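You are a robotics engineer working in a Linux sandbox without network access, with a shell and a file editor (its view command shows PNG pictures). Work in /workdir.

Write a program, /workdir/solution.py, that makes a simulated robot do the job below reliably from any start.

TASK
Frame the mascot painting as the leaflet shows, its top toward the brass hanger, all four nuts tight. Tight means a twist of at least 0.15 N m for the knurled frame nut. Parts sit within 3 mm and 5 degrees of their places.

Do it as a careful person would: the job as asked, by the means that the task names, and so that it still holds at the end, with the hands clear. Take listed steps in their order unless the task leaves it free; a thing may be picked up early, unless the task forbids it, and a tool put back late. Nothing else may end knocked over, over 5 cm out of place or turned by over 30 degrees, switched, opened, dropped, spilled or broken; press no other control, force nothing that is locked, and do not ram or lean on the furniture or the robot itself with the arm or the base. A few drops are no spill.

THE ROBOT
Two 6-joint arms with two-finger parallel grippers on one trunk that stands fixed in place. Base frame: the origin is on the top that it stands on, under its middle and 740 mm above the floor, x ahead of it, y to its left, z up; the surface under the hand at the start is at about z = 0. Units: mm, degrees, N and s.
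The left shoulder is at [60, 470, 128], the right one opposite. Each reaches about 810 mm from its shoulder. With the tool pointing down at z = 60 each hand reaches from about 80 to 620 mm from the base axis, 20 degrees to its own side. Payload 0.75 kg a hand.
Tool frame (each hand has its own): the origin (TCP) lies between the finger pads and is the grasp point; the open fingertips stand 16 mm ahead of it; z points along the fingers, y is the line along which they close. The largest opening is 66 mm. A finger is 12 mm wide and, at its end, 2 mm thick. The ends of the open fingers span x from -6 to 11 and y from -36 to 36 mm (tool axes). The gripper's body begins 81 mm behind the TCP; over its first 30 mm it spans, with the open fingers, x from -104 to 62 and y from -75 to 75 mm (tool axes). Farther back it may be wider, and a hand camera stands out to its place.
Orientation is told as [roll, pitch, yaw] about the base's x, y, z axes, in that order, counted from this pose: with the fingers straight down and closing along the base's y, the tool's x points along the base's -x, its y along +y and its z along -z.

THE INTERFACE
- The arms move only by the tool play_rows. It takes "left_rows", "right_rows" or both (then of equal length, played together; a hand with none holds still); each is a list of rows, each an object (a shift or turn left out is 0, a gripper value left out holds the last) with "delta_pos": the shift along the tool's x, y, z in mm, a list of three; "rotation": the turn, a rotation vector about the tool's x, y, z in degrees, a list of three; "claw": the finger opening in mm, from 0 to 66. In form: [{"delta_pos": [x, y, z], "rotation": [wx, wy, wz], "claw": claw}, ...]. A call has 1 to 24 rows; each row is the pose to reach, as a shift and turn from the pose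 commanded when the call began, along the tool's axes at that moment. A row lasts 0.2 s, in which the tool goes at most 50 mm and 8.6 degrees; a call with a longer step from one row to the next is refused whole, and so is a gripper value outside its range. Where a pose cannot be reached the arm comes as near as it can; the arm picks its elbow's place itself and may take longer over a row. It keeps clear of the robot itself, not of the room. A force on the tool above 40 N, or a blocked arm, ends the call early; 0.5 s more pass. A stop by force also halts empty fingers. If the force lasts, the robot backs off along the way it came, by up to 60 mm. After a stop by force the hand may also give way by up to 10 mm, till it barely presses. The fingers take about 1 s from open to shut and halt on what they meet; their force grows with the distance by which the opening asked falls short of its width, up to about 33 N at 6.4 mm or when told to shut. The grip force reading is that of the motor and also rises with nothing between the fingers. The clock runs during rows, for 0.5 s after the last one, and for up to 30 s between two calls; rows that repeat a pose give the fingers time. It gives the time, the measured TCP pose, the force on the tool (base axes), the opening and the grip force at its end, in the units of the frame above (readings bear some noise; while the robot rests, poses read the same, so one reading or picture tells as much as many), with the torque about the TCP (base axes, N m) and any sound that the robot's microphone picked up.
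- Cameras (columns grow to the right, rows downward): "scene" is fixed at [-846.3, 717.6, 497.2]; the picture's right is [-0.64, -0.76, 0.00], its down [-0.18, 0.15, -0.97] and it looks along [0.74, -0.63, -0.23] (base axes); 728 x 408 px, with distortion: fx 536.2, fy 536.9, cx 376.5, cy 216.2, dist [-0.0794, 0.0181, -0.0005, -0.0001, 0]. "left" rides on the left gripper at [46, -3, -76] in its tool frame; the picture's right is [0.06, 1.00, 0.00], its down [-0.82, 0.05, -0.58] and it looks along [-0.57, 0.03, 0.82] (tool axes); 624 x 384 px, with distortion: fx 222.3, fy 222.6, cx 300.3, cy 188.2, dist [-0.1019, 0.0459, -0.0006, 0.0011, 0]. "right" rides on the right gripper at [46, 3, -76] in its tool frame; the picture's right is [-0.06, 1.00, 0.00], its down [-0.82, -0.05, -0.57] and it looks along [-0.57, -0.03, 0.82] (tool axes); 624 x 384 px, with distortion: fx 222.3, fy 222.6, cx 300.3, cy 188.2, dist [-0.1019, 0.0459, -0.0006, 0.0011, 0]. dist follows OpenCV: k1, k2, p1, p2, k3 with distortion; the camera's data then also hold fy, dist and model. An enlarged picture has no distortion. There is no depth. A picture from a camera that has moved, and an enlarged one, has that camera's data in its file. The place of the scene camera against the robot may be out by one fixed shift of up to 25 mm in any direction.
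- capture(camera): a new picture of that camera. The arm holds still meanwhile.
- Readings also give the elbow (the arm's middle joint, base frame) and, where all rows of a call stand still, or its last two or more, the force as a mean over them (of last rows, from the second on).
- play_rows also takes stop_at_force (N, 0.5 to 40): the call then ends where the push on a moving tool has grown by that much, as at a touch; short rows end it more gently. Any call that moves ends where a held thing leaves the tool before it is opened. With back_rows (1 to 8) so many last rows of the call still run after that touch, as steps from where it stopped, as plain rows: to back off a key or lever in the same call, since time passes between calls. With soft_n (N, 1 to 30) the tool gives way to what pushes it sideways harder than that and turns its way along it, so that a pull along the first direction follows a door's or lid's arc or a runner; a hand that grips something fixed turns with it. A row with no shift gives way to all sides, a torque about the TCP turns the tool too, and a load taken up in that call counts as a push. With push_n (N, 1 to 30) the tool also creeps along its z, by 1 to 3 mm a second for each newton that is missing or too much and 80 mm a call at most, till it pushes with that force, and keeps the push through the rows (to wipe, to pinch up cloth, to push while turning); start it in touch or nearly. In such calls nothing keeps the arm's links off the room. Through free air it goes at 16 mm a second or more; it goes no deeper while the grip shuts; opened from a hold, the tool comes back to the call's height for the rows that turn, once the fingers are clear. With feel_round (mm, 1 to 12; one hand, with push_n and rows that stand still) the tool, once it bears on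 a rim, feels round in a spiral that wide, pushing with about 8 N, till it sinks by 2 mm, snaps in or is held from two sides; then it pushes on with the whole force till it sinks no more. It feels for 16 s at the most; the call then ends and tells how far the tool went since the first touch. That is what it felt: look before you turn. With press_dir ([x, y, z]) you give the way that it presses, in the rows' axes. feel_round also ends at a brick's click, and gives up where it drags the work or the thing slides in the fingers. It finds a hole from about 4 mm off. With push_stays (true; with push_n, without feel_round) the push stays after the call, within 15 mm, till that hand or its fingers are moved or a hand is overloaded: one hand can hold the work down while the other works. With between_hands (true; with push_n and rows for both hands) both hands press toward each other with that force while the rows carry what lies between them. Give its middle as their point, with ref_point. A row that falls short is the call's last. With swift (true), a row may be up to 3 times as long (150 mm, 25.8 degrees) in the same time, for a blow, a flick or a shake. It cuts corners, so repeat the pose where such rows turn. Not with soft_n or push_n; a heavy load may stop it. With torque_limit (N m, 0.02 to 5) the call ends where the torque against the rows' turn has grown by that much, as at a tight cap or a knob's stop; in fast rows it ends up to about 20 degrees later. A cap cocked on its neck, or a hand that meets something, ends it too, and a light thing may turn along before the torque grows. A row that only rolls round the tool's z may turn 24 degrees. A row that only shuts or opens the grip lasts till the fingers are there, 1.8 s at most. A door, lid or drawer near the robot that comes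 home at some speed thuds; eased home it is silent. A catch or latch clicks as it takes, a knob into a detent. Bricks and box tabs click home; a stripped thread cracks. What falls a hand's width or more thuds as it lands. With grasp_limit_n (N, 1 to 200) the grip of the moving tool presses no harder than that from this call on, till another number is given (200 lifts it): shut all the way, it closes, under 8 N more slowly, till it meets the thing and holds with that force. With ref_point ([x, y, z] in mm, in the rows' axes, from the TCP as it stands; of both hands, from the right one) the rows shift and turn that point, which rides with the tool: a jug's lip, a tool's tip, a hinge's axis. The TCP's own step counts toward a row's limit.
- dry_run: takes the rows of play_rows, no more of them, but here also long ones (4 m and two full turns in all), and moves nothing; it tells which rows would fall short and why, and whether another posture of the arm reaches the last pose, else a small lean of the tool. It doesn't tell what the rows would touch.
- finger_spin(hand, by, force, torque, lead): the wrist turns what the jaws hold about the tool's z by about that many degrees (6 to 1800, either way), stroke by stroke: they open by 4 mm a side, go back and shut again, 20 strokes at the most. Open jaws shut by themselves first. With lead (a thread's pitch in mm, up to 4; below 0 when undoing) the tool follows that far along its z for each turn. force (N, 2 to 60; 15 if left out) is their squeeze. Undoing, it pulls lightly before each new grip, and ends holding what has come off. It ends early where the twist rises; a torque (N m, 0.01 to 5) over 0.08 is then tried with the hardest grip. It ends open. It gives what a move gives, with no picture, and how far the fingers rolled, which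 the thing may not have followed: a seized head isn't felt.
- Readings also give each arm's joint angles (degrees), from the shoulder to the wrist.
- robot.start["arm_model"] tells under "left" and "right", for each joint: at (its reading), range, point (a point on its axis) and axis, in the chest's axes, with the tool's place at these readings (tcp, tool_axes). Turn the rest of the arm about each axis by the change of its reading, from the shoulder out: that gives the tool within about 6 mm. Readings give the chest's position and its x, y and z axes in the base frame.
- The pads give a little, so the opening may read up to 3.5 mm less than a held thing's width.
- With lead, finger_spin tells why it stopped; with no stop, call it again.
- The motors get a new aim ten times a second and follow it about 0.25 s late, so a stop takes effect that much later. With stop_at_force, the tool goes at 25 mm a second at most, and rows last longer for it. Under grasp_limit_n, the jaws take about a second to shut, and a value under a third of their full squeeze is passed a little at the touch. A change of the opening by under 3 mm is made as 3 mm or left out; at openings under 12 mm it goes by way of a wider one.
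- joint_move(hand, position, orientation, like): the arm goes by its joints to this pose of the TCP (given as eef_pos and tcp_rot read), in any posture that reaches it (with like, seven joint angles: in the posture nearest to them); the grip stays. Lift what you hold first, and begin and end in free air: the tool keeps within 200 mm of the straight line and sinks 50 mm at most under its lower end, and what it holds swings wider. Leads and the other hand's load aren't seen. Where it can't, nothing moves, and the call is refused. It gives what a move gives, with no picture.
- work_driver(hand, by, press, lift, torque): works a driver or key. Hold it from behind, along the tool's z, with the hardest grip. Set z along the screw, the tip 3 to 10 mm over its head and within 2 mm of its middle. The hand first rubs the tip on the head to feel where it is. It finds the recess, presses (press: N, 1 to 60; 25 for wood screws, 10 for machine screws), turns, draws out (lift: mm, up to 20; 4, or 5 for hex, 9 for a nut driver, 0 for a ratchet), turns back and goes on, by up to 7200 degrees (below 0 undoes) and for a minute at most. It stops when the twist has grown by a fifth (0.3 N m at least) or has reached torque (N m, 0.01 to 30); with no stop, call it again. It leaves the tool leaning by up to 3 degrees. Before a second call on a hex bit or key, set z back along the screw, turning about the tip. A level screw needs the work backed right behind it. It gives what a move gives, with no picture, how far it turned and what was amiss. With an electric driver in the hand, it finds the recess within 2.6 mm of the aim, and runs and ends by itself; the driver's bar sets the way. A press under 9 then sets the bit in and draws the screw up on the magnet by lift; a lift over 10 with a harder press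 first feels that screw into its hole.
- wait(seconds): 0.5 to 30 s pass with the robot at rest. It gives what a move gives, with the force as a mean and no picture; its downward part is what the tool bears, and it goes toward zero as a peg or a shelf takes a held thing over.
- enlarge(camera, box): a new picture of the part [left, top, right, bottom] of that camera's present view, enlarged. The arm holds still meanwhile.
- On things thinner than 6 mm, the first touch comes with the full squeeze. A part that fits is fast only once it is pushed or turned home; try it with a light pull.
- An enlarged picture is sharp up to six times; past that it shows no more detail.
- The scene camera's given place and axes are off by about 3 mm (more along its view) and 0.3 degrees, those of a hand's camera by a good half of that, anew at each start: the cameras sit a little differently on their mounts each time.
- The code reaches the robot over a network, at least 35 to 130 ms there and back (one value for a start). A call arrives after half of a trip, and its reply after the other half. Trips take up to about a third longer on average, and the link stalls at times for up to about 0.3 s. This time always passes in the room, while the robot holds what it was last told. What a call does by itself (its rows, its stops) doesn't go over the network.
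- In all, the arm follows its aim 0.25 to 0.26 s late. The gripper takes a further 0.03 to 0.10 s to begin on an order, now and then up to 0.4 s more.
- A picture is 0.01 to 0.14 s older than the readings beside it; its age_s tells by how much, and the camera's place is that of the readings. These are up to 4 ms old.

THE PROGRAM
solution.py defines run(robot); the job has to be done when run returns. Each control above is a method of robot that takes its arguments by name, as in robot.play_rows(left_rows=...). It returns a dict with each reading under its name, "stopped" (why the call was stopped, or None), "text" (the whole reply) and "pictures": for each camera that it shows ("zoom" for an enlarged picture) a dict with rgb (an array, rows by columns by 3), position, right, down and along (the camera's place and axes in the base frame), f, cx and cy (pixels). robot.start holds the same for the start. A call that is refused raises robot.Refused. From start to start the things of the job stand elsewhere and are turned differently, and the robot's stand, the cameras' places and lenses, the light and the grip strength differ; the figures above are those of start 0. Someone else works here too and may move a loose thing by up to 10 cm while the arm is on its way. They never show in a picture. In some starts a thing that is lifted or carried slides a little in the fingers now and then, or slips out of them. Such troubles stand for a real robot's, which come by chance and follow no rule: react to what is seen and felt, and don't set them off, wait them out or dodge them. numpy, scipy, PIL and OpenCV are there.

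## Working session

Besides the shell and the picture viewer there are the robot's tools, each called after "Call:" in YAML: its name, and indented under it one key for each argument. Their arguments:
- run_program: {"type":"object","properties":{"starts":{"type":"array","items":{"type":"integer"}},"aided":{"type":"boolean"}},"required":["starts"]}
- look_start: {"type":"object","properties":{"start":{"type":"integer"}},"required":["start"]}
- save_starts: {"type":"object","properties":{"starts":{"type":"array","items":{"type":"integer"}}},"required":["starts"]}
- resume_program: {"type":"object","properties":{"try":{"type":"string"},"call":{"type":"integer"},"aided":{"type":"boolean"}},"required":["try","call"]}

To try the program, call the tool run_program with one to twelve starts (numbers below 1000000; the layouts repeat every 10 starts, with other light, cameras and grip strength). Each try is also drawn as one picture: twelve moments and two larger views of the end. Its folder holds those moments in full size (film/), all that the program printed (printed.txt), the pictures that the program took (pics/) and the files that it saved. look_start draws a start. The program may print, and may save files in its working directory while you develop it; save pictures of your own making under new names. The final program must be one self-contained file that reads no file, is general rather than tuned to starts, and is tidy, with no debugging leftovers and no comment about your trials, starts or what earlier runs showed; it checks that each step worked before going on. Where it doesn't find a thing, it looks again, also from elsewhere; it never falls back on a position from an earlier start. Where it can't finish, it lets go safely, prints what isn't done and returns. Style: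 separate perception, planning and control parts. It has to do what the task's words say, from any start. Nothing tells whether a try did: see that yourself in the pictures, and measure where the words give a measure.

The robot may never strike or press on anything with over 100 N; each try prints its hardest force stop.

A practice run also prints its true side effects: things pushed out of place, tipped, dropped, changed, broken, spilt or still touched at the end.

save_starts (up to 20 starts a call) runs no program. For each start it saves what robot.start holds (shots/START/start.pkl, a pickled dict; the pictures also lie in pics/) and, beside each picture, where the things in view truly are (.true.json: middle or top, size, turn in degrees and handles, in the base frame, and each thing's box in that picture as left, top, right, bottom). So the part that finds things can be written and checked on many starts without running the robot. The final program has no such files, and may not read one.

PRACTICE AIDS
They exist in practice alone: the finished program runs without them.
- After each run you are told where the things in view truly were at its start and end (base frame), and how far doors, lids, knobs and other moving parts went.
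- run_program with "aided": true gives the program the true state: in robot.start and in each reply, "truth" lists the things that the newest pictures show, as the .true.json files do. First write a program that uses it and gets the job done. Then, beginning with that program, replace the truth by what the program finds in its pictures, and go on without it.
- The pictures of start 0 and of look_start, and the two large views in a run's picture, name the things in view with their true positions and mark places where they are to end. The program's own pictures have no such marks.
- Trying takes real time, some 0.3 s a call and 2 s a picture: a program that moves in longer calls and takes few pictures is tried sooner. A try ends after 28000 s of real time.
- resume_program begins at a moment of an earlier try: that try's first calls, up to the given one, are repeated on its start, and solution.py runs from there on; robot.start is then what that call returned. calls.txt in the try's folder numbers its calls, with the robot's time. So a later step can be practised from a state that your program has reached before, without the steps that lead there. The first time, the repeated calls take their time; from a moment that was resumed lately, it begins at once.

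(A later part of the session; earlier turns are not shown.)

```bash
cd /workdir && cat src/f_plan.py src/g_control.py
```

```text
# ======================================================================================
# Planning
# ======================================================================================

WRIST_LENGTH = 200.0
FINGERTIPS = np.array([0, 0, 16.0])
# Grips, as the tool's pose in the part's frame.
TOP_GRIP = tool_pose([HALF[0] - 12, 0, 0], -X_AXIS, Y_AXIS)
SIDE_GRIP = tool_pose([0, 12 - HALF[1], 0], Y_AXIS, -X_AXIS)
FRAME_GRIP = down_pose([0, -(HALF[1] + FRAME.window[1]) / 2, 11])
FRAME_OPENING, NUT_OPENING = 46.0, 30.0
FRAME_SHAPE = np.vstack([rectangle(HALF), rectangle_edges(HALF, 14).middle, rectangle_edges(FRAME.window, 14).middle])
# Height of the tool over a stud's top while it turns the nut: the fingertips stay just off the frame.
TURNING_HEIGHT = STACK_TOP + 2.5 + FINGERTIPS[2] - STUD_TOP
# Pose of a sheet while it goes from the left hand to the right one.
MEETING = tool_pose([200, 0, 305], -X_AXIS, [0, 1, 1])


def straight_path(model, joints, goals, shift, angle):
    """Joint readings along straight lines through the goals, in steps of at most `shift` and `angle`;
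    None where the arm can't follow."""
    path, first = [], model.true_pose(joints)
    for last in goals:
        way, swing = last[:3, 3] - first[:3, 3], turn_of(last[:3, :3] @ first[:3, :3].T)
        count = int(np.ceil(max(np.linalg.norm(way) / shift, np.linalg.norm(swing) / angle, 1e-3)))
        for part in np.arange(1, count + 1) / count:
            reached = model.joints_for(pose(first[:3, 3] + part * way, turn(part * swing) @ first[:3, :3]), joints)
            if reached is None or np.abs(reached - joints).max() > 45:
                return None
            joints = reached
            path.append(joints)
        first = last
    return path


def joint_path(model, first, last, shift, angle):
    """Joint readings on a straight line between two postures, in steps that the tool can make in a row."""
    fine = [model.read_pose(joints) for joints in np.linspace(first, last, 13)]
    steps = np.array([step_between(a, b) for a, b in zip(fine, fine[1:])])
    count = 12 * max(np.linalg.norm(steps[:, :3], axis=1).max() / shift, np.linalg.norm(steps[:, 3:], axis=1).max() / angle)
    return list(np.linspace(first, last, int(count) + 2)[1:])


def posture_for(model, goal):
    """Joint readings for a tool that points more or less down, or None."""
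    reach = carry(goal, [0, 0, -WRIST_LENGTH]) - model.points[1]
    swing = np.degrees(np.arctan2(reach[1], reach[0]) - np.arctan2(-model.axes[1][0], model.axes[1][1]))
    seed = np.array([(model.rest[0] + swing * model.axes[0][2] + 180) % 360 - 180, 10, 100, 0, 70, 0])
    tool, _, axes = model.chain(seed)
    seed[5] = np.degrees(np.arctan2(np.cross(tool[:3, 0], goal[:3, 0]) @ axes[5], tool[:3, 0] @ goal[:3, 0]))
    found = model.solve(goal, seed)
    return None if found is None else model.joints_for(goal, (found + 180) % 360 - 180)


def hand_pieces(opening):
    """Points all over each convex piece of the hand, in the tool's frame: fingers, rail, camera, housing and wrist."""
    finger = []
    for z in (16, 8, 0, -10, -20, -32, -45, -55, -70):
        wide = np.interp(z, [-70, -55, -45, 16], [20, 28, 28, 6])
        thick = np.interp(z, [-45, -24, 16], [27, 21, 2])
        finger.append(lattice([-wide, 0, wide], opening / 2 + np.array([0, thick]), z))
    return [np.vstack(finger), np.vstack(finger) * [1, -1, 1],
            lattice([-22, 0, 22], np.linspace(-75, 75, 9), [-76, -101]), lattice([45, 62], [-12, 12], [-74, -90]),
            lattice([-104, -85, -65, -45], [-25, 0, 25], [-95, -118, -140]),
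            lattice([-32, 0, 32], [-32, 0, 32], [-130, -160, -190, -225])]


class Room:
    """Obstacles: upright boxes and rods. The robot's own mast and the feet of its arms are always there."""

    def __init__(self):
        self.boxes = []
        self.rods = [([0, 0, 0], [0, 0, 35], 47), ([0, 0, 35], [0, 0, 90], 35), ([0, 0, 100], [-75, 0, 600], 22)]
        for y in (-470, 470):
            self.rods.append(([60, y, 0], [60, y, 110], 62))
            for yaw in (0, 45, 90, 135):
                self.add_box(flat_pose([60, y, 0], yaw), (102, 43), 0, 14)

    def add_box(self, frame, half, low, high):
        self.boxes.append((inverse(flat_pose(np.r_[frame[:2, 3], (low + high) / 2], yaw_of(frame))), np.r_[half, (high - low) / 2]))

    def add_panel(self, panel, top):
        self.add_box(panel, RISER_HALF, 0, PANEL_TOP)
        self.add_box(panel, HALF, PANEL_TOP - PANEL.thickness, top)
        self.add_box(panel @ pose([HALF[0] + 14, 0, 0]), (14, 14), PANEL_TOP - PANEL.thickness, PANEL_TOP)
        for hole in HOLES:
            self.add_box(panel @ pose(hole), (NUT_RADIUS, NUT_RADIUS), top, STUD_TOP)

    def add_nuts(self, places):
        for place in places:
            self.rods.append((place - UP, place + UP, NUT_RADIUS + 1))

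    def gaps(self, points):
        """How far each point is from the nearest obstacle; below 0 inside one."""
        gaps = []
        for frame, half in self.boxes:
            beyond = np.abs(carry(frame, points)) - half
            gaps.append(np.linalg.norm(np.maximum(beyond, 0), axis=-1) + np.minimum(beyond.max(-1), 0))
        for first, last, radius in self.rods:
            way, offset = np.subtract(last, first), points - np.asarray(first)
            gaps.append(np.linalg.norm(offset - np.clip(offset @ way / (way @ way), 0, 1)[..., None] * way, axis=-1) - radius)
        return np.min(gaps, axis=0)

    def clearance(self, tools, opening):
        hand = np.vstack(hand_pieces(opening))
        return self.gaps(np.vstack([carry(tool, hand) for tool in tools])).min()


def backed(tool, distance):
    """The tool drawn back along its own axis."""
    return tool @ pose([0, 0, -distance])


def over_studs(panel, part, gap, tilt):
    """Pose of a layer whose holes on the left are `gap` above the studs' tops, its right side raised by `tilt`."""
    far = HOLES[:, 1].max()
    return panel @ pose([0, far, STUD_TOP - PANEL_MIDDLE + gap], turn([-tilt, 0, 0])) @ pose([0, -far, part.thickness / 2])


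def beside_studs(panel, part):
    """Pose of a layer that waits above the panel, with the two studs on the left in sight."""
    return over_studs(panel, part, 14, 2) @ pose([0, -45, 0])


def stud_misses(panel, part, layer):
    """Where the lower mouth of each hole of a layer is, counted from the top of its stud."""
    return carry(inverse(panel) @ layer, HOLES - part.thickness / 2 * UP) - STUD_TOPS


def rail_lane(panel):
    """The patch of table that the hand's rail comes down on when it lays a sheet, as an obstacle."""
    return panel @ pose([0, SIDE_GRIP[1, 3] - 88, 0]), (28, 19), 0, 20


def in_lane(panel, points):
    lane, half = rail_lane(panel)[:2]
    return (np.abs(carry(inverse(lane), points))[..., :2] < half).all(-1).any()


def frame_gap(model, room, frame):
    """The room that the hand has when it takes the lying frame by its right bar; 0 if it can't."""
    tool = frame @ FRAME_GRIP
    if any(posture_for(model, backed(tool, height)) is None for height in (0, 130)):
        return 0.0
    return room.clearance([tool, backed(tool, 30), backed(tool, 60)], FRAME_OPENING)


def nut_grip(yaw, tilt, depth=6.0):
    """The tool, counted from the middle of a standing nut, with its pads on the knurl and its
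    fingertips just off the ground, `depth` beyond the nut's axis."""
    height = 1.5 + 6 * (np.cos(np.radians(tilt)) + abs(np.sin(np.radians(tilt)))) - NUT_HEIGHT / 2
    return backed(down_pose(height * UP, yaw, tilt), FINGERTIPS[2] - depth)


def nut_approach(grip):
    """The way down to a grip on a nut."""
    back = backed(grip, 70)
    return [shifted(back, (150 - back[2, 3]) * UP), shifted(back, 30 * UP), back, backed(grip, 30), backed(grip, 12), grip]


def nut_grips(model, room, nut):
    """Yields grips with which the hand can get at a nut, the upright and roomy ones first."""
    body = np.vstack(hand_pieces(NUT_OPENING)[2:])
    for depth, asides, least in ((6, [0], 4), (4, [-2.5, 2.5], -2)):
        options = []
        for tilt, yaw, aside in product((0, 20, -20, 35, -35, -46, -56), range(-180, 180, 10), asides):
            way = nut_approach(shifted(nut_grip(yaw, tilt, depth), nut) @ pose(aside * Y_AXIS))
            gap = room.clearance(way, NUT_OPENING)
            if gap > least and carry(way[-1], body)[:, 2].min() > 5:
                options.append((min(gap, 9) - (4 + abs(tilt) / 25 if tilt else 0) - abs(yaw) / 180, way))
        for _, way in sorted(options, key=lambda option: -option[0]):
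            joints = posture_for(model, way[0])
            if joints is not None and abs(joints[5]) < 165 and straight_path(model, joints, way[2:], 40, 10):
                yield shifted(way[-1], -nut)


def free_places(views, room, shape, near, margin):
    """Places at which the points of `shape` lie on bare table and clear of all obstacles, the nearest first."""
    offsets = lattice(np.arange(-200, 201, 8), np.arange(-200, 201, 8), 0)
    places = near + offsets[np.argsort(np.linalg.norm(offsets, axis=1))]
    points = places[:, None] + shape
    bare = np.zeros(points.shape[:2], bool)
    for view in views:
        ground = np.maximum(view.mask("table"), view.mask("red"))
        ground = cv2.morphologyEx(ground, cv2.MORPH_CLOSE, np.ones((9, 9), np.uint8)) * view.clear
        bare |= read_pixels(ground, view.project(points * [1, 1, 0])) > 0.5
    return places[(bare.mean(1) > 0.93) & (room.gaps(points).min(1) > margin)]


def roll_range(model, joints):
    """The widest stretch over which the last joint can turn with the hand clear of the robot's mast."""
    room, runs = Room(), [[]]
    for roll in range(-170, 171, 10):
        if room.clearance([model.true_pose(np.r_[joints[:5], roll])], NUT_OPENING) > 2:
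            runs[-1].append(roll)
        else:
            runs.append([])
    run = max(runs, key=len)[1:-1]
    if len(run) < 4:
        raise Failure("there is no room to turn a nut")
    return run[0], run[-1]


# ======================================================================================
# Control: one arm
# ======================================================================================

ROW_SHIFT, ROW_TURN, CALL_ROWS = 38.0, 6.5, 24
WIDE_OPEN = 66.0
# How far each joint lags before friction lets it go; the signs keep a shake of all joints small at the tool.
STICK = np.array([0.4, 0.8, -0.65, 0.45, 0.35, 0.5])
DRAG = np.array([0.3, 0.65, 0.55, 0.15, 0.2, 0.33])
SAG = np.array([0.16, 0.2, 0.8, 0.3])


class Arm:
    """Moves one arm. Poses are true ones, as far as its model knows."""

    def __init__(self, robot, side):
        self.robot, self.side = robot, side
        self.model = ArmModel(robot.start, side)
        self.partner = None
        self.hue = TABLE_HUE
        self.lead = np.zeros(6)
        self.read(robot.start)
        self.goal_joints = self.joints
        self.command = self.command_for(self.joints)

    @property
    def tool(self):
        return self.model.true_pose(self.joints)

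    @property
    def goal(self):
        return self.model.true_pose(self.goal_joints)

    def read(self, reply):
        rotation = Rotation.from_euler("xyz", reply[self.side + "_tcp_rot"], degrees=True).as_matrix() @ TOOL_DOWN
        self.joints = self.model.refine(pose(reply[self.side + "_eef_pos"], rotation),
                                        np.array(reply[self.side + "_joint angles"])[JOINTS])
        self.opening = reply[self.side + "_grip_width"]
        self.force = np.array(reply[self.side + "_contact_force"])
        self.torque = np.array(reply[self.side + "_ft_torque"])

    def call(self, control, **arguments):
        reply = getattr(self.robot, control)(**arguments)
        self.read(reply)
        self.partner.read(reply)
        return reply

    def command_for(self, joints):
        """The pose to ask for so that the soft joints come to rest at these readings."""
        return self.model.read_pose(joints + self.lead - np.r_[0, SAG * self.model.weight_torques(joints), 0])

    def take_over(self):
        """Goes on from where a stop has left the arm."""
        self.goal_joints, self.command = self.joints, self.command_for(self.joints)
        angles = Rotation.from_matrix(self.command[:3, :3] @ TOOL_DOWN).as_euler("xyz", degrees=True)
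        with suppress(self.robot.Refused):
            self.call("joint_move", hand=self.side, position=self.command[:3, 3].tolist(), orientation=angles.tolist(),
                      like=np.insert(self.joints, 2, 0.0).tolist())

    def rows_for(self, path, claw=None):
        steps = [step_between(self.command, self.command_for(joints)).tolist() for joints in path]
        fingers = {} if claw is None else {"claw": float(claw)}
        return {self.side + "_rows": [dict(delta_pos=six[:3], rotation=six[3:], **fingers) for six in steps]}

    def play(self, path, claw=None, **options):
        """Plays joint readings, one a row. Tells why it didn't get through, or None."""
        for first in range(0, len(path), CALL_ROWS):
            part = path[first:first + CALL_ROWS]
            reply = self.call("play_rows", **self.rows_for(part, claw), **options)
            self.goal_joints, self.command = part[-1], self.command_for(part[-1])
            if reply["stopped"] or "out of reach" in reply["text"]:
                trace("STOP", reply["stopped"], [line for line in reply["text"].split("\n") if "out of reach" in line])
                self.take_over()
                if "left the tool" in (reply["stopped"] or ""):
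                    raise Dropped(f"the {self.side} hand lost what it held")
                return reply["stopped"] or "out of reach"
        return None

    def can_reach(self, goals):
        """Whether the robot would let the arm go through poses that point more or less down."""
        path = [posture_for(self.model, goal) for goal in goals]
        return all(joints is not None for joints in path) and "fall short" not in self.robot.dry_run(**self.rows_for(path))["text"]

    def follow(self, path, **options):
        """Plays a path with each joint asked ahead by its drag, and leaves the joints slack at the end."""
        last, lean, pushed = self.goal_joints, np.zeros(6), []
        for joints in path:
            lean = np.clip(lean + (joints - last) / 0.2, -1, 1)
            pushed.append(joints + lean * DRAG)
            last = joints
        return self.play(pushed + [pushed[-1], last], **options)

    def move(self, *goals, pace=ROW_SHIFT, **options):
        """Goes through poses along straight lines, by at most `pace` mm a row."""
        path = straight_path(self.model, self.goal_joints, goals, pace, min(ROW_TURN, pace / 3))
        if path is None:
            raise Failure(f"the {self.side} arm can't reach {np.round(goals[-1][:3, 3])}")
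        return self.follow(path, **options)

    def travel(self, goal, **options):
        """Goes by the joints, through free air, to a pose that points more or less down."""
        joints = posture_for(self.model, goal)
        if joints is None:
            raise Failure(f"the {self.side} arm can't reach {np.round(goal[:3, 3])}")
        return self.follow(joint_path(self.model, self.goal_joints, joints, ROW_SHIFT, ROW_TURN), **options)

    def settle(self, within=1.5, tries=3, point=(0, 0, 0), shake=2.0):
        """Shakes the joints free of friction and learns their lag, till a point of the tool is at its goal."""
        goal = self.goal_joints
        for attempt in range(tries):
            self.play([goal + STICK * size * (-1) ** k for k, size in enumerate(np.linspace(shake, 0.6, 8))] + [goal])
            self.lead = self.lead + (goal - self.joints) * (0.5 if attempt else 0.8)
            if np.linalg.norm(carry(self.tool, point) - carry(self.goal, point)) < within:
                break

    def centre(self, points, within, tries=12):
        """Nudges the joints toward their goal till points of the tool stand that near to theirs, seen from above."""
        goal = self.goal_joints
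        for attempt in range(tries):
            miss = carry(self.tool, points) - carry(self.goal, points)
            if np.linalg.norm(miss * [1, 1, 0.3], axis=-1).max() < within * (1 + attempt / tries):
                return True
            error = goal - self.joints
            self.lead = np.clip(self.lead + 0.4 * error, -1.5, 1.5)
            push = 0.7 * DRAG * np.clip(error / 0.25, -1, 1)
            self.play([goal + push, goal + push, goal])
        return False

    def raised(self, joints, point, height):
        """The joints with a point of the tool raised by the shoulder alone."""
        return joints + np.eye(6)[1] * height / self.model.slope(joints, point)[2, 1]

    def poise(self, contact, points, gap, within):
        """Goes to where lower() by `gap` will bring the tool to the contact pose."""
        joints = self.model.joints_for(contact, self.goal_joints)
        if joints is None:
            raise Failure(f"the {self.side} arm can't reach {np.round(contact[:3, 3])}")
        self.move(self.model.true_pose(self.raised(joints, np.mean(points, 0), gap)), pace=10)
        return self.centre(points, within)

    def lower(self, point, drop, pace=1.5):
        """Lowers a point of the tool by the shoulder alone, so that friction keeps the other joints where
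        they are. What stops it early is pressed with about a newton for each millimetre that is missing."""
        first = self.goal_joints
        return self.follow(list(np.linspace(first, self.raised(first, point, -drop), 2 + int(abs(drop) / pace))[1:]))

    def stir(self, radius):
        """Goes twice round a small level circle, and back to its middle."""
        ring = circle(radius, 8)
        self.move(*(shifted(self.goal, offset) for offset in np.vstack([ring, 0.6 * ring, np.zeros(3)])))

    def roll(self, angle, pace=23.0, **options):
        """Turns the last joint alone, to the given reading."""
        first = self.goal_joints
        return self.play(list(np.linspace(first, np.r_[first[:5], angle], 2 + int(abs(angle - first[5]) / pace))[1:]), **options)

    def grip(self, claw, **options):
        self.call("play_rows", **{self.side + "_rows": [{"claw": float(claw)}]}, **options)
        return self.opening

    def view_of(self, picture):
        joints = self.model.refine(camera_pose(picture) @ inverse(self.model.read_mount), self.joints)
        view = View(picture, self.model.true_pose(joints) @ self.model.mount(), self.hue, self.model.mount(), self.opening)
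        view.joints = joints
        for piece in hand_pieces(self.partner.opening):
            if view.depth(carry(self.partner.tool, piece)).min() > 20:
                view.hide(carry(self.partner.tool, piece))
        return view

    def look(self):
        return self.view_of(self.robot.capture(camera=self.side)["pictures"][self.side])

    def zoom(self, points):
        """An enlarged picture that takes in the given points."""
        lens = self.model.lens
        local = carry(inverse(self.tool @ self.model.mount()), points)
        pixels = cv2.projectPoints(local, np.zeros(3), np.zeros(3), lens["matrix"], lens["dist"])[0][:, 0]
        size = np.minimum(np.max(np.ptp(pixels, axis=0) / lens["size"]), 1) * lens["size"]
        corner = np.clip((pixels.min(0) + pixels.max(0) - size) / 2, 0, lens["size"] - size)
        box = np.round(np.r_[corner, corner + size]).astype(int).tolist()
        return self.view_of(self.robot.enlarge(camera=self.side, box=box)["pictures"]["zoom"])
```

```bash
cd /workdir && cat src/i_job.py
```

```text
# ======================================================================================
# Control: the job
# ======================================================================================

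TIGHT, PROOF_TORQUE = 0.15, 0.2


class Job:
    def __init__(self, robot):
        self.robot = robot
        self.left, self.right = Arm(robot, "left"), Arm(robot, "right")
        self.left.partner, self.right.partner = self.right, self.left
        self.panel = None
        self.sightings = []
        self.stand = None
        self.slots = dict(zip((PAINTING, PANE, MOUNT), SLOTS))
        self.laid, self.tight = [], []
        self.resting = None

    def park(self, arm):
        arm.travel(down_pose([130, 270 if arm is self.left else -270, 330]), claw=WIDE_OPEN)

    def over_panel(self, frame):
        """A pose given from the point of the table under the panel's middle."""
        return shifted(self.panel, -self.panel[2, 3] * UP) @ frame

    def find_panel(self):
        for arm in (self.left, self.right):
            arm.take_over()
            self.park(arm)
            arm.hue = table_hue(arm.look())
        score, self.panel = search_flat([self.right.look()], "panel", PANEL_MIDDLE, HALF)
        self.right.move(down_pose(np.r_[self.panel[:2, 3] + [-30, -20], 240]))
        score, self.panel = search_flat([self.right.look()], "panel", PANEL_MIDDLE, HALF)

    def sight_panel(self, arm, tool):
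        arm.move(self.over_panel(tool))
        arm.play([arm.goal_joints])
        view = arm.look()
        fit = sight_bare_panel(view, self.panel)
        self.sightings.append((arm.model, view.joints, inverse(view.camera) @ fit.frame, fit.information))
        self.panel, sizes = calibrate(self.sightings, self.panel)
        trace("sight", arm.side, round(fit.quality, 2), sizes.round(1), self.panel[:2, 3], yaw_of(self.panel))

    def calibrate_arms(self):
        for tool in (down_pose([-30, -20, 230]), down_pose([0, -60, 180], 90), down_pose([40, -30, 220], 170),
                     down_pose([0, -190, 250], 90, -25), tool_pose([-20, -130, 190], [0, 1, -0.6], -X_AXIS),
                     tool_pose([-30, -130, 140], [0, 1, -0.15], -X_AXIS)):
            self.sight_panel(self.right, tool)
        self.right.move(self.over_panel(tool_pose([30, -130, 230], [0, 1, -0.6], -X_AXIS)))
        self.park(self.right)
        for tool in (down_pose([-30, 30, 240]), down_pose([0, 50, 230], -90), down_pose([40, 30, 230], -170),
                     down_pose([50, 130, 290], -115, -20)):
            self.sight_panel(self.left, tool)
        self.park(self.left)

    # ---- what is where ----------------------------------------------------------------

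    @property
    def stack_level(self):
        return PANEL_TOP + sum(part.thickness for part in self.laid)

    @property
    def uppermost(self):
        return [part for part in [PANEL] + self.laid if part.colour][-1]

    def room(self, nuts=()):
        room = Room()
        room.add_panel(self.panel, self.stack_level)
        room.add_nuts(nuts)
        return room

    def survey(self):
        """Views of the table on the right, where the frame and the nuts lie."""
        views = []
        for x in (270, 10, 130):
            self.right.travel(down_pose([x, -260, 330]), claw=WIDE_OPEN)
            views.append(self.right.look())
            hide_panel(views[-1], self.panel, self.stack_level)
        return views

    # ---- the sheets -------------------------------------------------------------------

    def find_stand(self):
        opaque = [slot for part, slot in self.slots.items() if part.colour]
        yaws = np.arange(-88, 90, 8) if self.stand is None else yaw_of(self.stand) + np.arange(-40, 41, 8)
        self.park(self.left)
        view = self.left.look()
        hide_panel(view, self.panel, self.stack_level)
        score, self.stand = search_stand([view], opaque, (170, 260), 190, yaws)
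        trace("stand", round(score, 2), self.stand[:2, 3], yaw_of(self.stand))

    def sight_sheet(self, part):
        """The pose of a sheet in the stand as the left camera sees it now, or None."""
        view = self.left.look()
        stand = fit_stand(view, self.stand, self.slots)
        trace("stand fit", view.number, round(stand.quality, 2), step_between(self.stand, stand.frame))
        if stand.quality < 0.4:
            return None
        self.stand = stand.frame
        sheet = self.stand @ in_slot(self.slots[part] + 2)
        if part.colour:
            fit = fit_standing_sheet(view, part, sheet)
            trace("sheet fit", round(fit.quality, 2), step_between(sheet, fit.frame))
            return fit.frame if fit.quality > 0.5 else None
        return sheet

    def take_sheet(self, part):
        """The left hand draws a sheet out of the stand by its top edge."""
        arm = self.left
        for _ in range(5):
            self.find_stand()
            arm.travel(self.stand @ down_pose([-50, self.slots[part] * 0.8, 250]))
            sheet = self.sight_sheet(part)
            if sheet is None:
                continue
            arm.move(backed(sheet @ TOP_GRIP, 42))
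            arm.settle(2.5, 2)
            again = self.sight_sheet(part)
            if again is None or np.linalg.norm(step_between(sheet, again) * [0, 0.5, 1, 2, 0, 0]) > 6:
                continue
            grip = sheet @ pose([0, 0, step_between(sheet, again)[2]]) @ TOP_GRIP
            arm.move(grip, pace=8, claw=30)
            show(arm, "at sheet")
            if arm.grip(0) < part.thickness / 3:
                arm.grip(30)
                arm.move(backed(grip, 70))
                continue
            arm.move(backed(grip, 30), pace=4)
            arm.move(backed(grip, 225), pace=25)
            show(arm, "lifted")
            return
        raise Failure(f"the {part.name} could not be taken from the stand")

    def hand_over(self, part):
        """The right hand takes the sheet by a short edge, so that it can lay it level."""
        left, right = self.left, self.right
        giving, taking = MEETING @ TOP_GRIP, MEETING @ SIDE_GRIP
        left.move(giving, pace=25)
        left.settle(3, 2)
        right.travel(backed(taking, 65), claw=40)
        right.settle(3, 2)
        right.look()
        right.move(taking, pace=12)
        right.grip(0)
        show(right, "taken")
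        left.grip(30)
        left.move(backed(giving, 75), pace=20)
        del self.slots[part]

    def lay_sheet(self, part):
        left, right = self.left, self.right
        self.clear_lane()
        self.take_sheet(part)
        self.hand_over(part)
        left.move(self.over_panel(down_pose([10, 250, 340], -90)), claw=WIDE_OPEN)
        waiting = beside_studs(self.panel, part) @ SIDE_GRIP
        right.move(shifted(waiting, [0, 20, 110]), shifted(waiting, 15 * UP), pace=30)
        left.move(self.over_panel(down_pose([0, 60, 230], -90)))
        checkpoint(self, part.name)
        self.thread_on(part, inverse(SIDE_GRIP))
        right.grip(13)
        tips = carry(right.goal, FINGERTIPS)
        tilted = swung(right.goal, tips, [-6, 0, 0])
        right.move(tilted, shifted(swung(tilted, tips, [0, 0, 12]), [0, -42, 5]), pace=6)
        right.move(self.over_panel(tool_pose([0, -150, 170], [0, 1, -0.2], -X_AXIS)),
                   self.over_panel(tool_pose([30, -190, 230], [0, 1, -0.9], -X_AXIS)))
        self.park(right)
        self.check_seat(part)

    # ---- onto the studs ---------------------------------------------------------------

    def sight_layer(self, part, guess, reach=8, swing=4):
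        view = self.left.zoom(carry(guess, rectangle(HALF + reach)))
        fit = fit_layer(view, part, guess, reach, swing)
        trace("layer", view.number, round(fit.quality, 2), step_between(guess, fit.frame), stud_misses(self.panel, part, fit.frame)[[0, 2]].round(1).tolist())
        return fit

    def sight_studs(self, layer):
        """Finds the panel anew, by the part of it that a layer above leaves in sight."""
        cover = carry(layer, box(HALF + 3, -6, 6))
        view = self.left.zoom(carry(self.panel, box(HALF + 15, 0, 40)))
        view.hide(cover)
        stack = fit_stack(view, self.panel, self.uppermost)
        close = self.left.zoom(carry(stack.frame, HOLES[2:] * [1.3, 1, 1] + [0, 0, 30]))
        close.hide(cover)
        studs = fit_studs([close], stack.frame, self.stack_level)
        trace("stack", view.number, round(stack.quality, 2), step_between(self.panel, stack.frame), "studs", round(studs.quality, 2), step_between(stack.frame, studs.frame))
        self.panel = studs.frame

    def thread_on(self, part, held):
        """The right hand lowers a layer over the studs while the left camera watches.
        `held` is about where the layer is in the tool's frame."""
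        arm = self.right
        for attempt in range(6):
            if attempt % 2 == 0:
                if attempt:
                    arm.move(beside_studs(self.panel, part) @ inverse(held), pace=10)
                layer = self.sight_layer(part, arm.tool @ held, 25, 16).frame
                held = inverse(arm.tool) @ layer
                self.sight_studs(layer)
            for gap, within in ((12, 2.0), (5, 0.6)):
                arm.poise(over_studs(self.panel, part, 0, 1) @ inverse(held), carry(held, HOLES), gap, within)
                fit = self.sight_layer(part, arm.tool @ held)
                held = inverse(arm.tool) @ fit.frame
            arm.lower(carry(held, HOLES[:2].mean(0)), gap + 6)
            for radius in (2.0, 3.0, 0):
                misses = stud_misses(self.panel, part, self.sight_layer(part, arm.tool @ held).frame)
                show(arm, "low")
                if misses[2:, 2].mean() < -4 and np.linalg.norm(misses[:, :2], axis=1).max() < 3.5:
                    return held
                if radius:
                    arm.stir(radius)
            arm.lower(held[:3, 3], -25)
        raise Failure(f"the {part.name} would not go over the studs")

    def check_seat(self, part):
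        seat = self.panel @ pose((seat_height(part) + part.thickness / 2 - PANEL_MIDDLE) * UP)
        self.sight_layer(part, seat)
        self.laid.append(part)

    # ---- the frame --------------------------------------------------------------------

    def take_frame(self, frame):
        """The right hand shuts on the right bar of the lying frame. False if the frame isn't there."""
        arm = self.right
        arm.travel(backed(frame @ FRAME_GRIP, 130), claw=FRAME_OPENING)
        for height in (40, 0):
            view = arm.look()
            hide_panel(view, self.panel, self.stack_level)
            fit = fit_frame([view], frame)
            trace("frame", view.number, round(fit.quality, 2), step_between(frame, fit.frame))
            if fit.quality < 0.5:
                break
            frame = levelled(fit.frame, fit.frame[2, 3])
            arm.move(backed(frame @ FRAME_GRIP, height), pace=8 + height / 2)
            if height:
                arm.centre(np.zeros(3), 1.5)
        else:
            show(arm, "at frame")
            if abs(arm.grip(0) - (HALF[1] - FRAME.window[1])) < 4.5:
                return True
            arm.grip(FRAME_OPENING)
        arm.move(backed(frame @ FRAME_GRIP, 130))
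        return False

    def shift_frame(self, views, frame, nuts):
        """Sets the frame down nearby, out of the rail's lane and where it is easy to take."""
        arm, room, blocked = self.right, self.room(nuts), self.room(nuts)
        blocked.add_box(*rail_lane(self.panel))
        gripped = max((frame, frame @ flat_pose([0, 0, 0], 180)), key=lambda way: min(frame_gap(arm.model, room, way), 8))
        for place in free_places(views, blocked, FRAME_SHAPE @ frame[:3, :3].T, frame[:3, 3], 7)[:150]:
            way = place - frame[:3, 3]
            if min(frame_gap(arm.model, room, shifted(side, way)) for side in (frame, gripped)) > 8:
                break
        else:
            raise Failure("there is no free place for the frame")
        trace("shift frame", frame[:3, 3], yaw_of(gripped), way)
        if self.take_frame(gripped):
            grip = arm.goal
            arm.move(shifted(grip, 28 * UP), shifted(grip, way + 28 * UP), shifted(grip, way + UP), pace=10)
            arm.grip(FRAME_OPENING)
            arm.move(backed(arm.goal, 130))

    def clear_lane(self):
        """Makes room for the hand beside the panel."""
        for _ in range(6):
            views = self.survey()
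            frame, nuts = find_frame(views), find_nuts(views)[:4]
            if frame is not None and in_lane(self.panel, carry(frame, FRAME_SHAPE)):
                self.shift_frame(views, frame, nuts)
            else:
                return

    def lay_frame(self):
        left, right = self.left, self.right
        for _ in range(6):
            views = self.survey()
            frame, nuts = find_frame(views), find_nuts(views)[:4]
            if frame is None:
                continue
            if frame_gap(right.model, self.room(nuts), frame) < 3:
                self.shift_frame(views, frame, nuts)
            elif self.take_frame(frame):
                break
        else:
            raise Failure("the frame could not be picked up")
        waiting = shifted(beside_studs(self.panel, FRAME), 20 * UP)
        left.travel(self.over_panel(down_pose([0, 85, 230], -90)))
        right.move(shifted(right.goal, 20 * UP), pace=6)
        right.move(levelled(frame, waiting[2, 3]) @ FRAME_GRIP, waiting @ FRAME_GRIP, pace=18)
        checkpoint(self, "frame")
        held = self.thread_on(FRAME, inverse(FRAME_GRIP))
        right.move(over_studs(self.panel, FRAME, seat_height(FRAME) + 3 - STUD_TOP, 0) @ inverse(held), pace=2)
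        show(right, "frame down")
        right.grip(FRAME_OPENING)
        right.move(shifted(right.goal, 60 * UP), pace=15)
        self.park(right)
        self.check_seat(FRAME)

    # ---- the nuts ---------------------------------------------------------------------

    def sight_nut(self, arm, guess, reach):
        """The middle of an upright nut as this arm's camera sees it, or None."""
        view = arm.zoom(around(guess, reach + 20))
        fit = fit_nut(view, pose(guess), reach, [4, 4, 1.5, 0.3, 0.3, 0.01])
        trace("nut", view.number, round(fit.quality, 2), fit.in_sight, fit.frame[:3, 3] - guess)
        return fit.frame[:3, 3] if fit.quality > 0.6 and fit.in_sight > 18 else None

    def nut_in_hand(self, arm):
        """The pose in the tool's frame of a nut that sits squarely between the pads, or None."""
        guess = arm.tool @ inverse(nut_grip(0, 0))
        view = arm.zoom(around(guess[:3, 3], 25))
        fit = fit_nut(view, guess, 0, [3, 3, 3, 1, 1, 0.01])
        held = arm.model.mount() @ inverse(view.camera) @ fit.frame
        trace("in hand", view.number, round(fit.quality, 2), held[:3, 3], held[:3, 2])
        return held if fit.quality > 0.7 else None

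    def pick_nut(self, arm, nut, grip):
        """Takes a standing nut and lifts it. False if it isn't there or wasn't caught."""
        way = nut_approach(shifted(grip, nut))
        arm.travel(way[0], claw=NUT_OPENING)
        for stop, reach in ((2, 15), (3, 5)):
            arm.move(way[stop], pace=20)
            arm.centre(FINGERTIPS, reach / 4)
            nut = self.sight_nut(arm, nut, reach)
            if nut is None:
                break
            way = nut_approach(shifted(grip, nut))
        else:
            arm.move(way[-1], pace=6)
            show(arm, "at nut")
            if abs(arm.grip(0, grasp_limit_n=200) - 2 * NUT_RADIUS) > 2.5:
                arm.grip(NUT_OPENING)
        arm.move(way[2], way[0], pace=20)
        return abs(arm.opening - 2 * NUT_RADIUS) < 2.5

    def rest_nut(self, arm, grip):
        """Sets a nut down on the pane, and gives its place."""
        place = carry(self.panel, [-15, -10, seat_height(FRAME) + NUT_HEIGHT / 2 - PANEL_MIDDLE])
        lean = grip[:3, 2] if grip[2, 2] > -0.99 else -grip[:3, 0]
        tool = shifted(flat_pose([0, 0, 0], self.yaw_for(arm) - np.degrees(np.arctan2(lean[1], lean[0]))) @ grip, place)
        arm.travel(shifted(tool, 90 * UP))
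        arm.move(shifted(tool, 15 * UP), pace=20)
        arm.move(shifted(tool, -1.0 * UP), pace=3)
        arm.grip(NUT_OPENING + 4)
        arm.move(shifted(tool, 110 * UP), pace=20)
        return place

    def fetch_nut(self):
        """The right hand picks a nut off the table. Gives its grip, or None."""
        arm = self.right
        nuts = find_nuts(self.survey())
        for guess in nuts:
            arm.travel(down_pose([np.clip(guess[0] - 30, 10, 270), -260, 330]))
            nut = self.sight_nut(arm, guess, 10)
            if nut is None:
                continue
            others = [other for other in nuts[:4 - len(self.tight)] if other is not guess]
            for grip in islice(nut_grips(arm.model, self.room(others), nut), 25):
                if arm.can_reach(nut_approach(shifted(grip, nut))):
                    return grip if self.pick_nut(arm, nut, grip) else None
        return None

    def get_nut(self, arm):
        """Gets a nut squarely into an arm's fingers; by way of the pane where the right hand can't keep it."""
        if self.resting is None:
            grip = self.fetch_nut()
            if grip is None:
                return False
            if arm is self.right and angle_between(grip[:3, 2], -UP) < 5:
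                return True
            self.resting = self.rest_nut(self.right, grip)
        self.park(arm.partner)
        place, self.resting = self.resting, None
        return any(self.pick_nut(arm, place, nut_grip(yaw if arm is self.right else -yaw, 0)) for yaw in (90, 45, 135))

    def seat_nut(self, arm, top, first, last):
        """Sets the nut that an arm holds on a stud. Gives the stud's top as that arm knows it, or None."""
        joints = posture_for(arm.model, down_pose(carry(self.panel, top) + 90 * UP, self.yaw_for(arm)))
        rolled = [arm.model.true_pose(np.r_[joints[:5], roll]) for roll in range(first, last + 1, 10)]
        arm.travel(min(rolled, key=lambda tool: tool[:3, 0] @ self.panel[:3, :3] @ -top))
        view = arm.look()
        view.hide(carry(arm.tool, box((13, 13), 2, 20)))
        stack = fit_stack(view, self.panel, FRAME)
        trace("stack", view.number, first, last, round(stack.quality, 2), stack.in_sight, step_between(self.panel, stack.frame))
        self.panel = stack.frame
        arm.roll(first)
        upright = pose(carry(self.panel, top), rolled[0][:3, :3])
        arm.move(upright @ pose([-15, 0, -40]), pace=15)
        view = arm.zoom(around(upright[:3, 3], 28))
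        view.hide(carry(arm.tool, box((13, 13), 2, 20)))
        stud, held = fit_stud(view, self.panel, top), self.nut_in_hand(arm)
        trace("stud", view.number, round(stud.quality, 2), stud.in_sight, (stud.frame - upright)[:3, 3])
        if held is None or stud.quality < 0.5:
            return None
        mouth = carry(held, -NUT_HEIGHT / 2 * UP)
        stud = stud.frame[:3, 3]
        arm.poise(pose(stud, upright[:3, :3]) @ pose(-mouth), mouth[None], 4, 0.6)
        arm.lower(mouth, 9)
        trace("lowered", carry(arm.tool, mouth) - stud)
        if carry(arm.tool, mouth)[2] > stud[2] - 1:
            arm.stir(1.2)
            trace("stirred", carry(arm.tool, mouth) - stud)
        return stud

    def screw_down(self, arm, stud, first, last):
        """Turns a nut down, stroke by stroke, till it stands on the frame and has twice borne the torque."""
        borne, gap, axis = 0, np.inf, stud
        for _ in range(30):
            pace = 3 if borne else 10 if gap < 2.5 else 23
            stopped = arm.roll(min(last, first + 24 * pace) if borne else last, pace, torque_limit=PROOF_TORQUE if borne else TIGHT)
            borne = borne + 1 if "torque" in (stopped or "") else 0
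            arm.grip(NUT_OPENING)
            nut = self.sight_nut(arm, axis + UP * min(gap + STACK_TOP + NUT_HEIGHT / 2 - STUD_TOP, 3), 0)
            if nut is None:
                return False
            gap = nut[2] - NUT_HEIGHT / 2 - stud[2] + STUD_TOP - STACK_TOP
            trace("stroke", borne, round(gap, 2), arm.joints[5].round(), arm.tool[:3, 3] - stud)
            if borne >= 2 and gap < 2:
                return True
            arm.roll(first)
            axis = np.r_[(axis[:2] + nut[:2]) / 2, stud[2]]
            arm.move(down_pose(axis + TURNING_HEIGHT * UP, yaw_of(arm.goal) + 180), pace=4)
            arm.centre(np.zeros(3), 1.2, 4)
            arm.grip(0)
        return False

    def yaw_for(self, arm):
        return 90 if arm is self.right else -90

    def fasten(self, top):
        """Puts a nut on a stud and tightens it, with the arm that reaches it best."""
        joints = posture_for(self.right.model, down_pose(carry(self.panel, top) + 90 * UP, 90))
        arm = self.left if joints is None or joints[2] < 25 else self.right
        rolls = roll_range(arm.model, posture_for(arm.model, down_pose(carry(self.panel, top) + TURNING_HEIGHT * UP, self.yaw_for(arm))))
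        for _ in range(6):
            with suppress(Dropped):
                if not self.get_nut(arm):
                    continue
                checkpoint(self, "nut%d" % len(self.tight))
                stud = self.seat_nut(arm, top, *rolls)
                if stud is None:
                    arm.move(shifted(arm.goal, 60 * UP))
                    self.resting = self.rest_nut(arm, nut_grip(0, 0))
                    continue
                if self.screw_down(arm, stud, *rolls):
                    self.tight.append(top)
            arm.grip(NUT_OPENING)
            arm.move(shifted(arm.goal, max(180 - arm.goal[2, 3], 0) * UP), pace=20)
            self.park(arm)
            if any(top is done for done in self.tight):
                return
        raise Failure("a nut could not be screwed on")
```

```bash
cd /workdir && cat dev/harness.py dev/x6.py dev/x9.py build.py ed.py last.sh lib.py; sed -n 294,310p src/d_vision.py; cat layouts.py | head -30
```

```text
import pickle, base64, zlib, traceback, os, time
np.set_printoptions(suppress=True,linewidth=220,precision=2)
OUT=open('out.txt','w')
def print(*a,**k): OUT.write(' '.join(str(x) for x in a)+'\n'); OUT.flush()
class Recorder:
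    def __init__(s,robot,count=0):
        s._r=robot; s.start=robot.start; s.Refused=robot.Refused; s.log=[]; s.count=count; s.truth={}; s.time=robot.start.get('time_s',0); s.last=robot.start
    def __getstate__(s): return {}
    def __setstate__(s,d): pass
    def __getattr__(s,name):
        if name.startswith('_'): raise AttributeError(name)
        def f(**kw):
            try: r=getattr(s._r,name)(**kw)
            except s.Refused as e:
                s.count+=REFUSED_COUNTS; s.log.append((name,kw,str(e))); print('REFUSED',name,str(e)[:200]); raise
            s.count+=1
            k=dict(r); k['pictures']={c:{a:b for a,b in p.items() if a!='rgb'} for c,p in r.get('pictures',{}).items()}
            s.log.append((name,kw,k)); s.time=r.get('time_s',s.time); s.last=r
            if r.get('truth'): s.truth=r['truth']
            return r
        return f
REFUSED_COUNTS=1
VIEWS=[]
_view_of=Arm.view_of
def view_of(self,picture):
    v=_view_of(self,picture); VIEWS.append(dict(side=self.side,camera=v.camera.copy(),joints=v.joints,hue=v.hue,mount=self.model.mount(),opening=self.opening,call=self.robot.count,meta={a:b for a,b in picture.items() if a!='rgb'})); v.number=len(VIEWS)-1; return v
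Arm.view_of=view_of
def checkpoint(job,name):
    pickle.dump((job.robot.count,state_of(job)),open('ck_%s.pkl'%name,'wb')); print('CHECKPOINT',name,'call',job.robot.count,'t',job.robot.time,'views',len(VIEWS))
def state_of(job):
    import io
    class P(pickle.Pickler):
        def persistent_id(s,o):
            if isinstance(o,Recorder): return 'robot'
            if isinstance(o,Plate): return 'plate:'+o.name
            if isinstance(o,type) and globals().get(o.__name__) is o and o.__module__==Arm.__module__: return 'class:'+o.__name__
    b=io.BytesIO(); P(b).dump(job); return b.getvalue()
def load_state(data,robot):
    import io
    class U(pickle.Unpickler):
        def persistent_load(s,i):
            if i=='robot': return robot
            if i.startswith('plate:'): return [p for p in (PANEL,)+LAYERS if p.name==i[6:]][0]
            return globals()[i[6:]]
    return U(io.BytesIO(data)).load()
def trace(*a): print(*[np.round(x,2) if isinstance(x,float) else x for x in a])
def show(A,tag=''):
    print(tag,A.side[0],'t%.0f'%A.robot.time,'p',A.tool[:3,3].round(1),'dp',(A.tool-A.goal)[:3,3].round(1),'dq',A.joints-A.goal_joints,'F',A.force,'M',A.torque,'w',A.opening)
def truth(job,name):
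    return [(t['centre'],t['yaw'],t['tilt'],t['foot_top_z']) for t in job.robot.truth if name in t['name']]
def run(robot):
    rec=Recorder(robot)
    try:
        if STATE:
            rec.count,data=pickle.loads(zlib.decompress(base64.b64decode(STATE))); job=load_state(data,rec); [job.__dict__.setdefault(k,v) for k,v in dict(tight=[],resting=None).items()]
        else: job=Job(rec)
        experiment(job)
    except Exception: print(traceback.format_exc())
    finally:
        pickle.dump((rec.start,rec.log,VIEWS),open('log.pkl','wb')); print('END t',rec.time,'calls',rec.count,'views',len(VIEWS),'cpu %.0f'%time.process_time())
def experiment(job):
    L,R=job.left,job.right
    job.find_panel(); job.calibrate_arms()
    checkpoint(job,'cal')
    for part,n in zip(SHEETS,('mascot','mount','acrylic')):
        job.lay_sheet(part); print(truth(job,n),truth(job,'back panel'))
    checkpoint(job,'sheets')
    job.lay_frame(); print(truth(job,'red'),truth(job,'back panel'))
    checkpoint(job,'framed')
def experiment(job):
    job.park(job.left); R=job.right
    for dx in (0,-10,-20):
        q=posture_for(R.model,down_pose(carry(job.panel,STUD_TOPS[0])+[dx,0,10],90))
        import re
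        t=R.robot.dry_run(**R.rows_for([np.r_[q[:5],r] for r in range(160,-161,-20)]))['text']; print(dx,t[:200])
    for i in (0,2,1,3):
        job.fasten(STUD_TOPS[i]); print([t for t in truth(job,'nut') if t[0][2]>50],truth(job,'back'))
import sys,glob,base64,zlib,pickle
src=''.join(open(f).read() for f in sorted(glob.glob('/workdir/src/[a-z]_*.py'))).rstrip()+'\n'
if len(sys.argv)>1:
    st=''
    if len(sys.argv)>2:
        d=open(sys.argv[2],'rb').read(); st=base64.b64encode(zlib.compress(d)).decode(); print('resume at call',pickle.loads(d)[0])
    src+='\nSTATE=%r\n'%st+open('/workdir/dev/harness.py').read()+open('/workdir/dev/%s.py'%sys.argv[1]).read()
compile(src,'solution.py','exec'); open('/workdir/solution.py','w').write(src); print(src.count('\n'),'lines')
def sub(f,a,b,n=1):
    f='/workdir/src/'+f+'.py' if '.' not in f else f
    s=open(f).read(); assert s.count(a)>=1,('missing',f,a[:60]); assert n==0 or s.count(a)==n,('many',f,a[:60],s.count(a)); open(f,'w').write(s.replace(a,b))
def between(f,a,b,new):
    f='/workdir/src/'+f+'.py' if '.' not in f else f
    s=open(f).read(); i=s.index(a); j=len(s) if b is None else s.index(b,i); open(f,'w').write(s[:i]+new+s[j:])
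def add(f,new):
    f='/workdir/src/'+f+'.py'; s=open(f).read().rstrip('\n')+'\n'; open(f,'w').write(s+new.rstrip('\n')+'\n\n\n')
D=${1:+$(ls -d runs/$1* | tail -1)}; D=${D:-$(ls -d runs/* | tail -1)}; echo $D; grep -v '^\s*$' $D/out.txt | cut -c1-${W:-200} | sed 's/  */ /g' | tail -n ${N:-100}
import glob, pickle, sys, time
for f in sorted(glob.glob('/workdir/src/[a-h]_*.py')): exec(compile(open(f).read(),f,'exec'))
from mont import mont
np.set_printoptions(suppress=True,linewidth=220,precision=2)
def draw(view,model,frame,s=2,im=None,col=(0,0,255)):
    if im is None:
        im=np.clip(view.rgb[:,:,::-1]*(0.6+0.4*view.clear[...,None]),0,255).astype(np.uint8); im=cv2.resize(im,None,fx=s,fy=s,interpolation=cv2.INTER_CUBIC)
    if model:
      for e,_ in model(carry(inverse(frame),view.eye)):
        for p in view.project(carry(frame,e.middle)):
            if np.abs(p).max()<3000: cv2.circle(im,tuple(np.round(((p+.5)*s-.5)*8).astype(int).tolist()),8,col,-1,cv2.LINE_AA,3)
    return im
def mkview(model,pic,q,hue=TABLE_HUE,opening=66):
    j=model.solve(camera_pose(pic)@inverse(model.read_mount),q)
    if j is None: j=q
    v=View(pic,model.true_pose(j)@model.mount(),hue,model.mount(),opening); v.joints=j; return v

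def loadrun(name):
    d=glob.glob('/workdir/runs/'+name+'*')[0]
    st,log,views=pickle.load(open(d+'/log.pkl','rb'))
    files=[f for f in sorted(glob.glob(d+'/pics/*.png'),key=lambda f:int(f.split('/')[-1].split('_')[0])) if '/000_' not in f and 'scene' not in f]
    files=files[len(files)-len(views):]
    class Views:
        meta=views; dir=d
        def __len__(s): return len(views)
        def file(s,i): return files[i]
        def __getitem__(s,i):
            m=views[i]; p=dict(m['meta']); p['rgb']=cv2.imread(files[i])[:,:,::-1]
            v=View(p,m['camera'],m['hue'],m['mount'],m['opening']); v.joints=m['joints']; v.tool=m['camera']@inverse(m['mount']); v.side=m['side']; return v
    assert len(files)==len(views),(len(files),len(views))
    return st,log,Views()
def dataset(s):
    st,log,truth=pickle.load(open(f'/workdir/runs/008_start{s}/log.pkl','rb')); caps=[e for e in log if e[0]=='cap']
    _,err,P,hue=pickle.load(open('/workdir/cal10.pkl','rb'))[s]
    M={k:ArmModel(st,k) for k in ('left','right')}
    for k in M: M[k].errors=err[k]
    return (lambda i: mkview(M[caps[i][1]],caps[i][4],caps[i][3],hue[caps[i][1]])),P,M
def masks(v):
    im=np.zeros(v.rgb.shape,np.uint8)+np.uint8([90,0,90])
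    for n,c in (('table',(0,120,0)),('dark',(0,0,0)),('pale',(255,255,255)),('wood',(60,140,200)),('red',(0,0,255)),('brass',(0,255,255))): im[v.mask(n)>0]=c
    return im

def rect(v,T,hx,hy,s=3,g=10):
    a,b=np.meshgrid(np.arange(-hx,hx,1/s),np.arange(-hy,hy,1/s))
    im=read_pixels(v.rgb,v.project(carry(T,np.stack([a,b,0*a],-1))))[:,:,::-1].clip(0,255).astype(np.uint8).copy()
    if g:
        for k in range(-(hx//g)*g,hx,g): cv2.line(im,(int((k+hx)*s),int(hy*s)-4),(int((k+hx)*s),int(hy*s)+4+6*(k%50==0)),(255,0,0))
        for k in range(-(hy//g)*g,hy,g): cv2.line(im,(int(hx*s)-4,int((k+hy)*s)),(int(hx*s)+4+6*(k%50==0),int((k+hy)*s)),(255,0,0))
    return im
        places = (trials * [1, 1, 0])[:, None]
        scores = np.zeros(len(trials))
        for view, points, image in votes:
            image = cv2.GaussianBlur(image, (0, 0), blur)
            for part in np.array_split(np.arange(len(trials)), len(trials) // 8000 + 1):
                scores[part] += read_pixels(image, view.project(points @ turns[part].transpose(0, 2, 1) + places[part])).mean(1)
        best = trials[np.argsort(-scores)[:5]]
        trials = (best[:, None] + nearby * [blur, blur, blur / 2]).reshape(-1, 3)
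    return scores.max() / len(votes), flat_pose(best[0] * [1, 1, 0], best[0, 2])


def search_rectangles(view, frame, halves, reach, swing):
    """Slides and turns rectangles about one middle in the plane of a frame, onto edges however faint.
    Gives the part of their length that lies on an edge, and the pose."""
    size = np.max(halves, axis=0).astype(int) + reach + 12
    grid = np.stack(np.meshgrid(np.arange(-size[0], size[0] + 1), np.arange(-size[1], size[1] + 1), 0, indexing="ij"), -1)[:, :, 0]
    smooth = cv2.GaussianBlur(view.rgb, (0, 0), max(0.5, 0.6 * view.focal[0] / view.depth(frame[:3, 3])))
import pickle,glob,json
LAY={}
for s in range(10):
    st,log,truth=pickle.load(open(f'/workdir/runs/008_start{s}/log.pkl','rb'))
    T=list(truth)
    for k in (s,s+10):
        for f in glob.glob(f'/workdir/shots/{k}/pics/*.true.json'):
            j=json.load(open(f)); j=j if isinstance(j,list) else j.get('things',j.get('truth'))
            T+=j
    d={}
    for t in T: d[t['name'],tuple(t['centre'])]=t
    LAY[s]=list(d.values())
if __name__=='__main__':
    for s,L in LAY.items():
        print(s,'; '.join('%s %d,%d %s'%({'k':'nut','l':'leaf','s':'stand','r':'frame','f':'panel'}[t['name'][0]],*t['centre'][:2],'' if 'nut' in t['name'] else int(t['yaw'])) for t in sorted(L,key=lambda t:t['name']) if t['name'][0] in 'klsrf'))
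```

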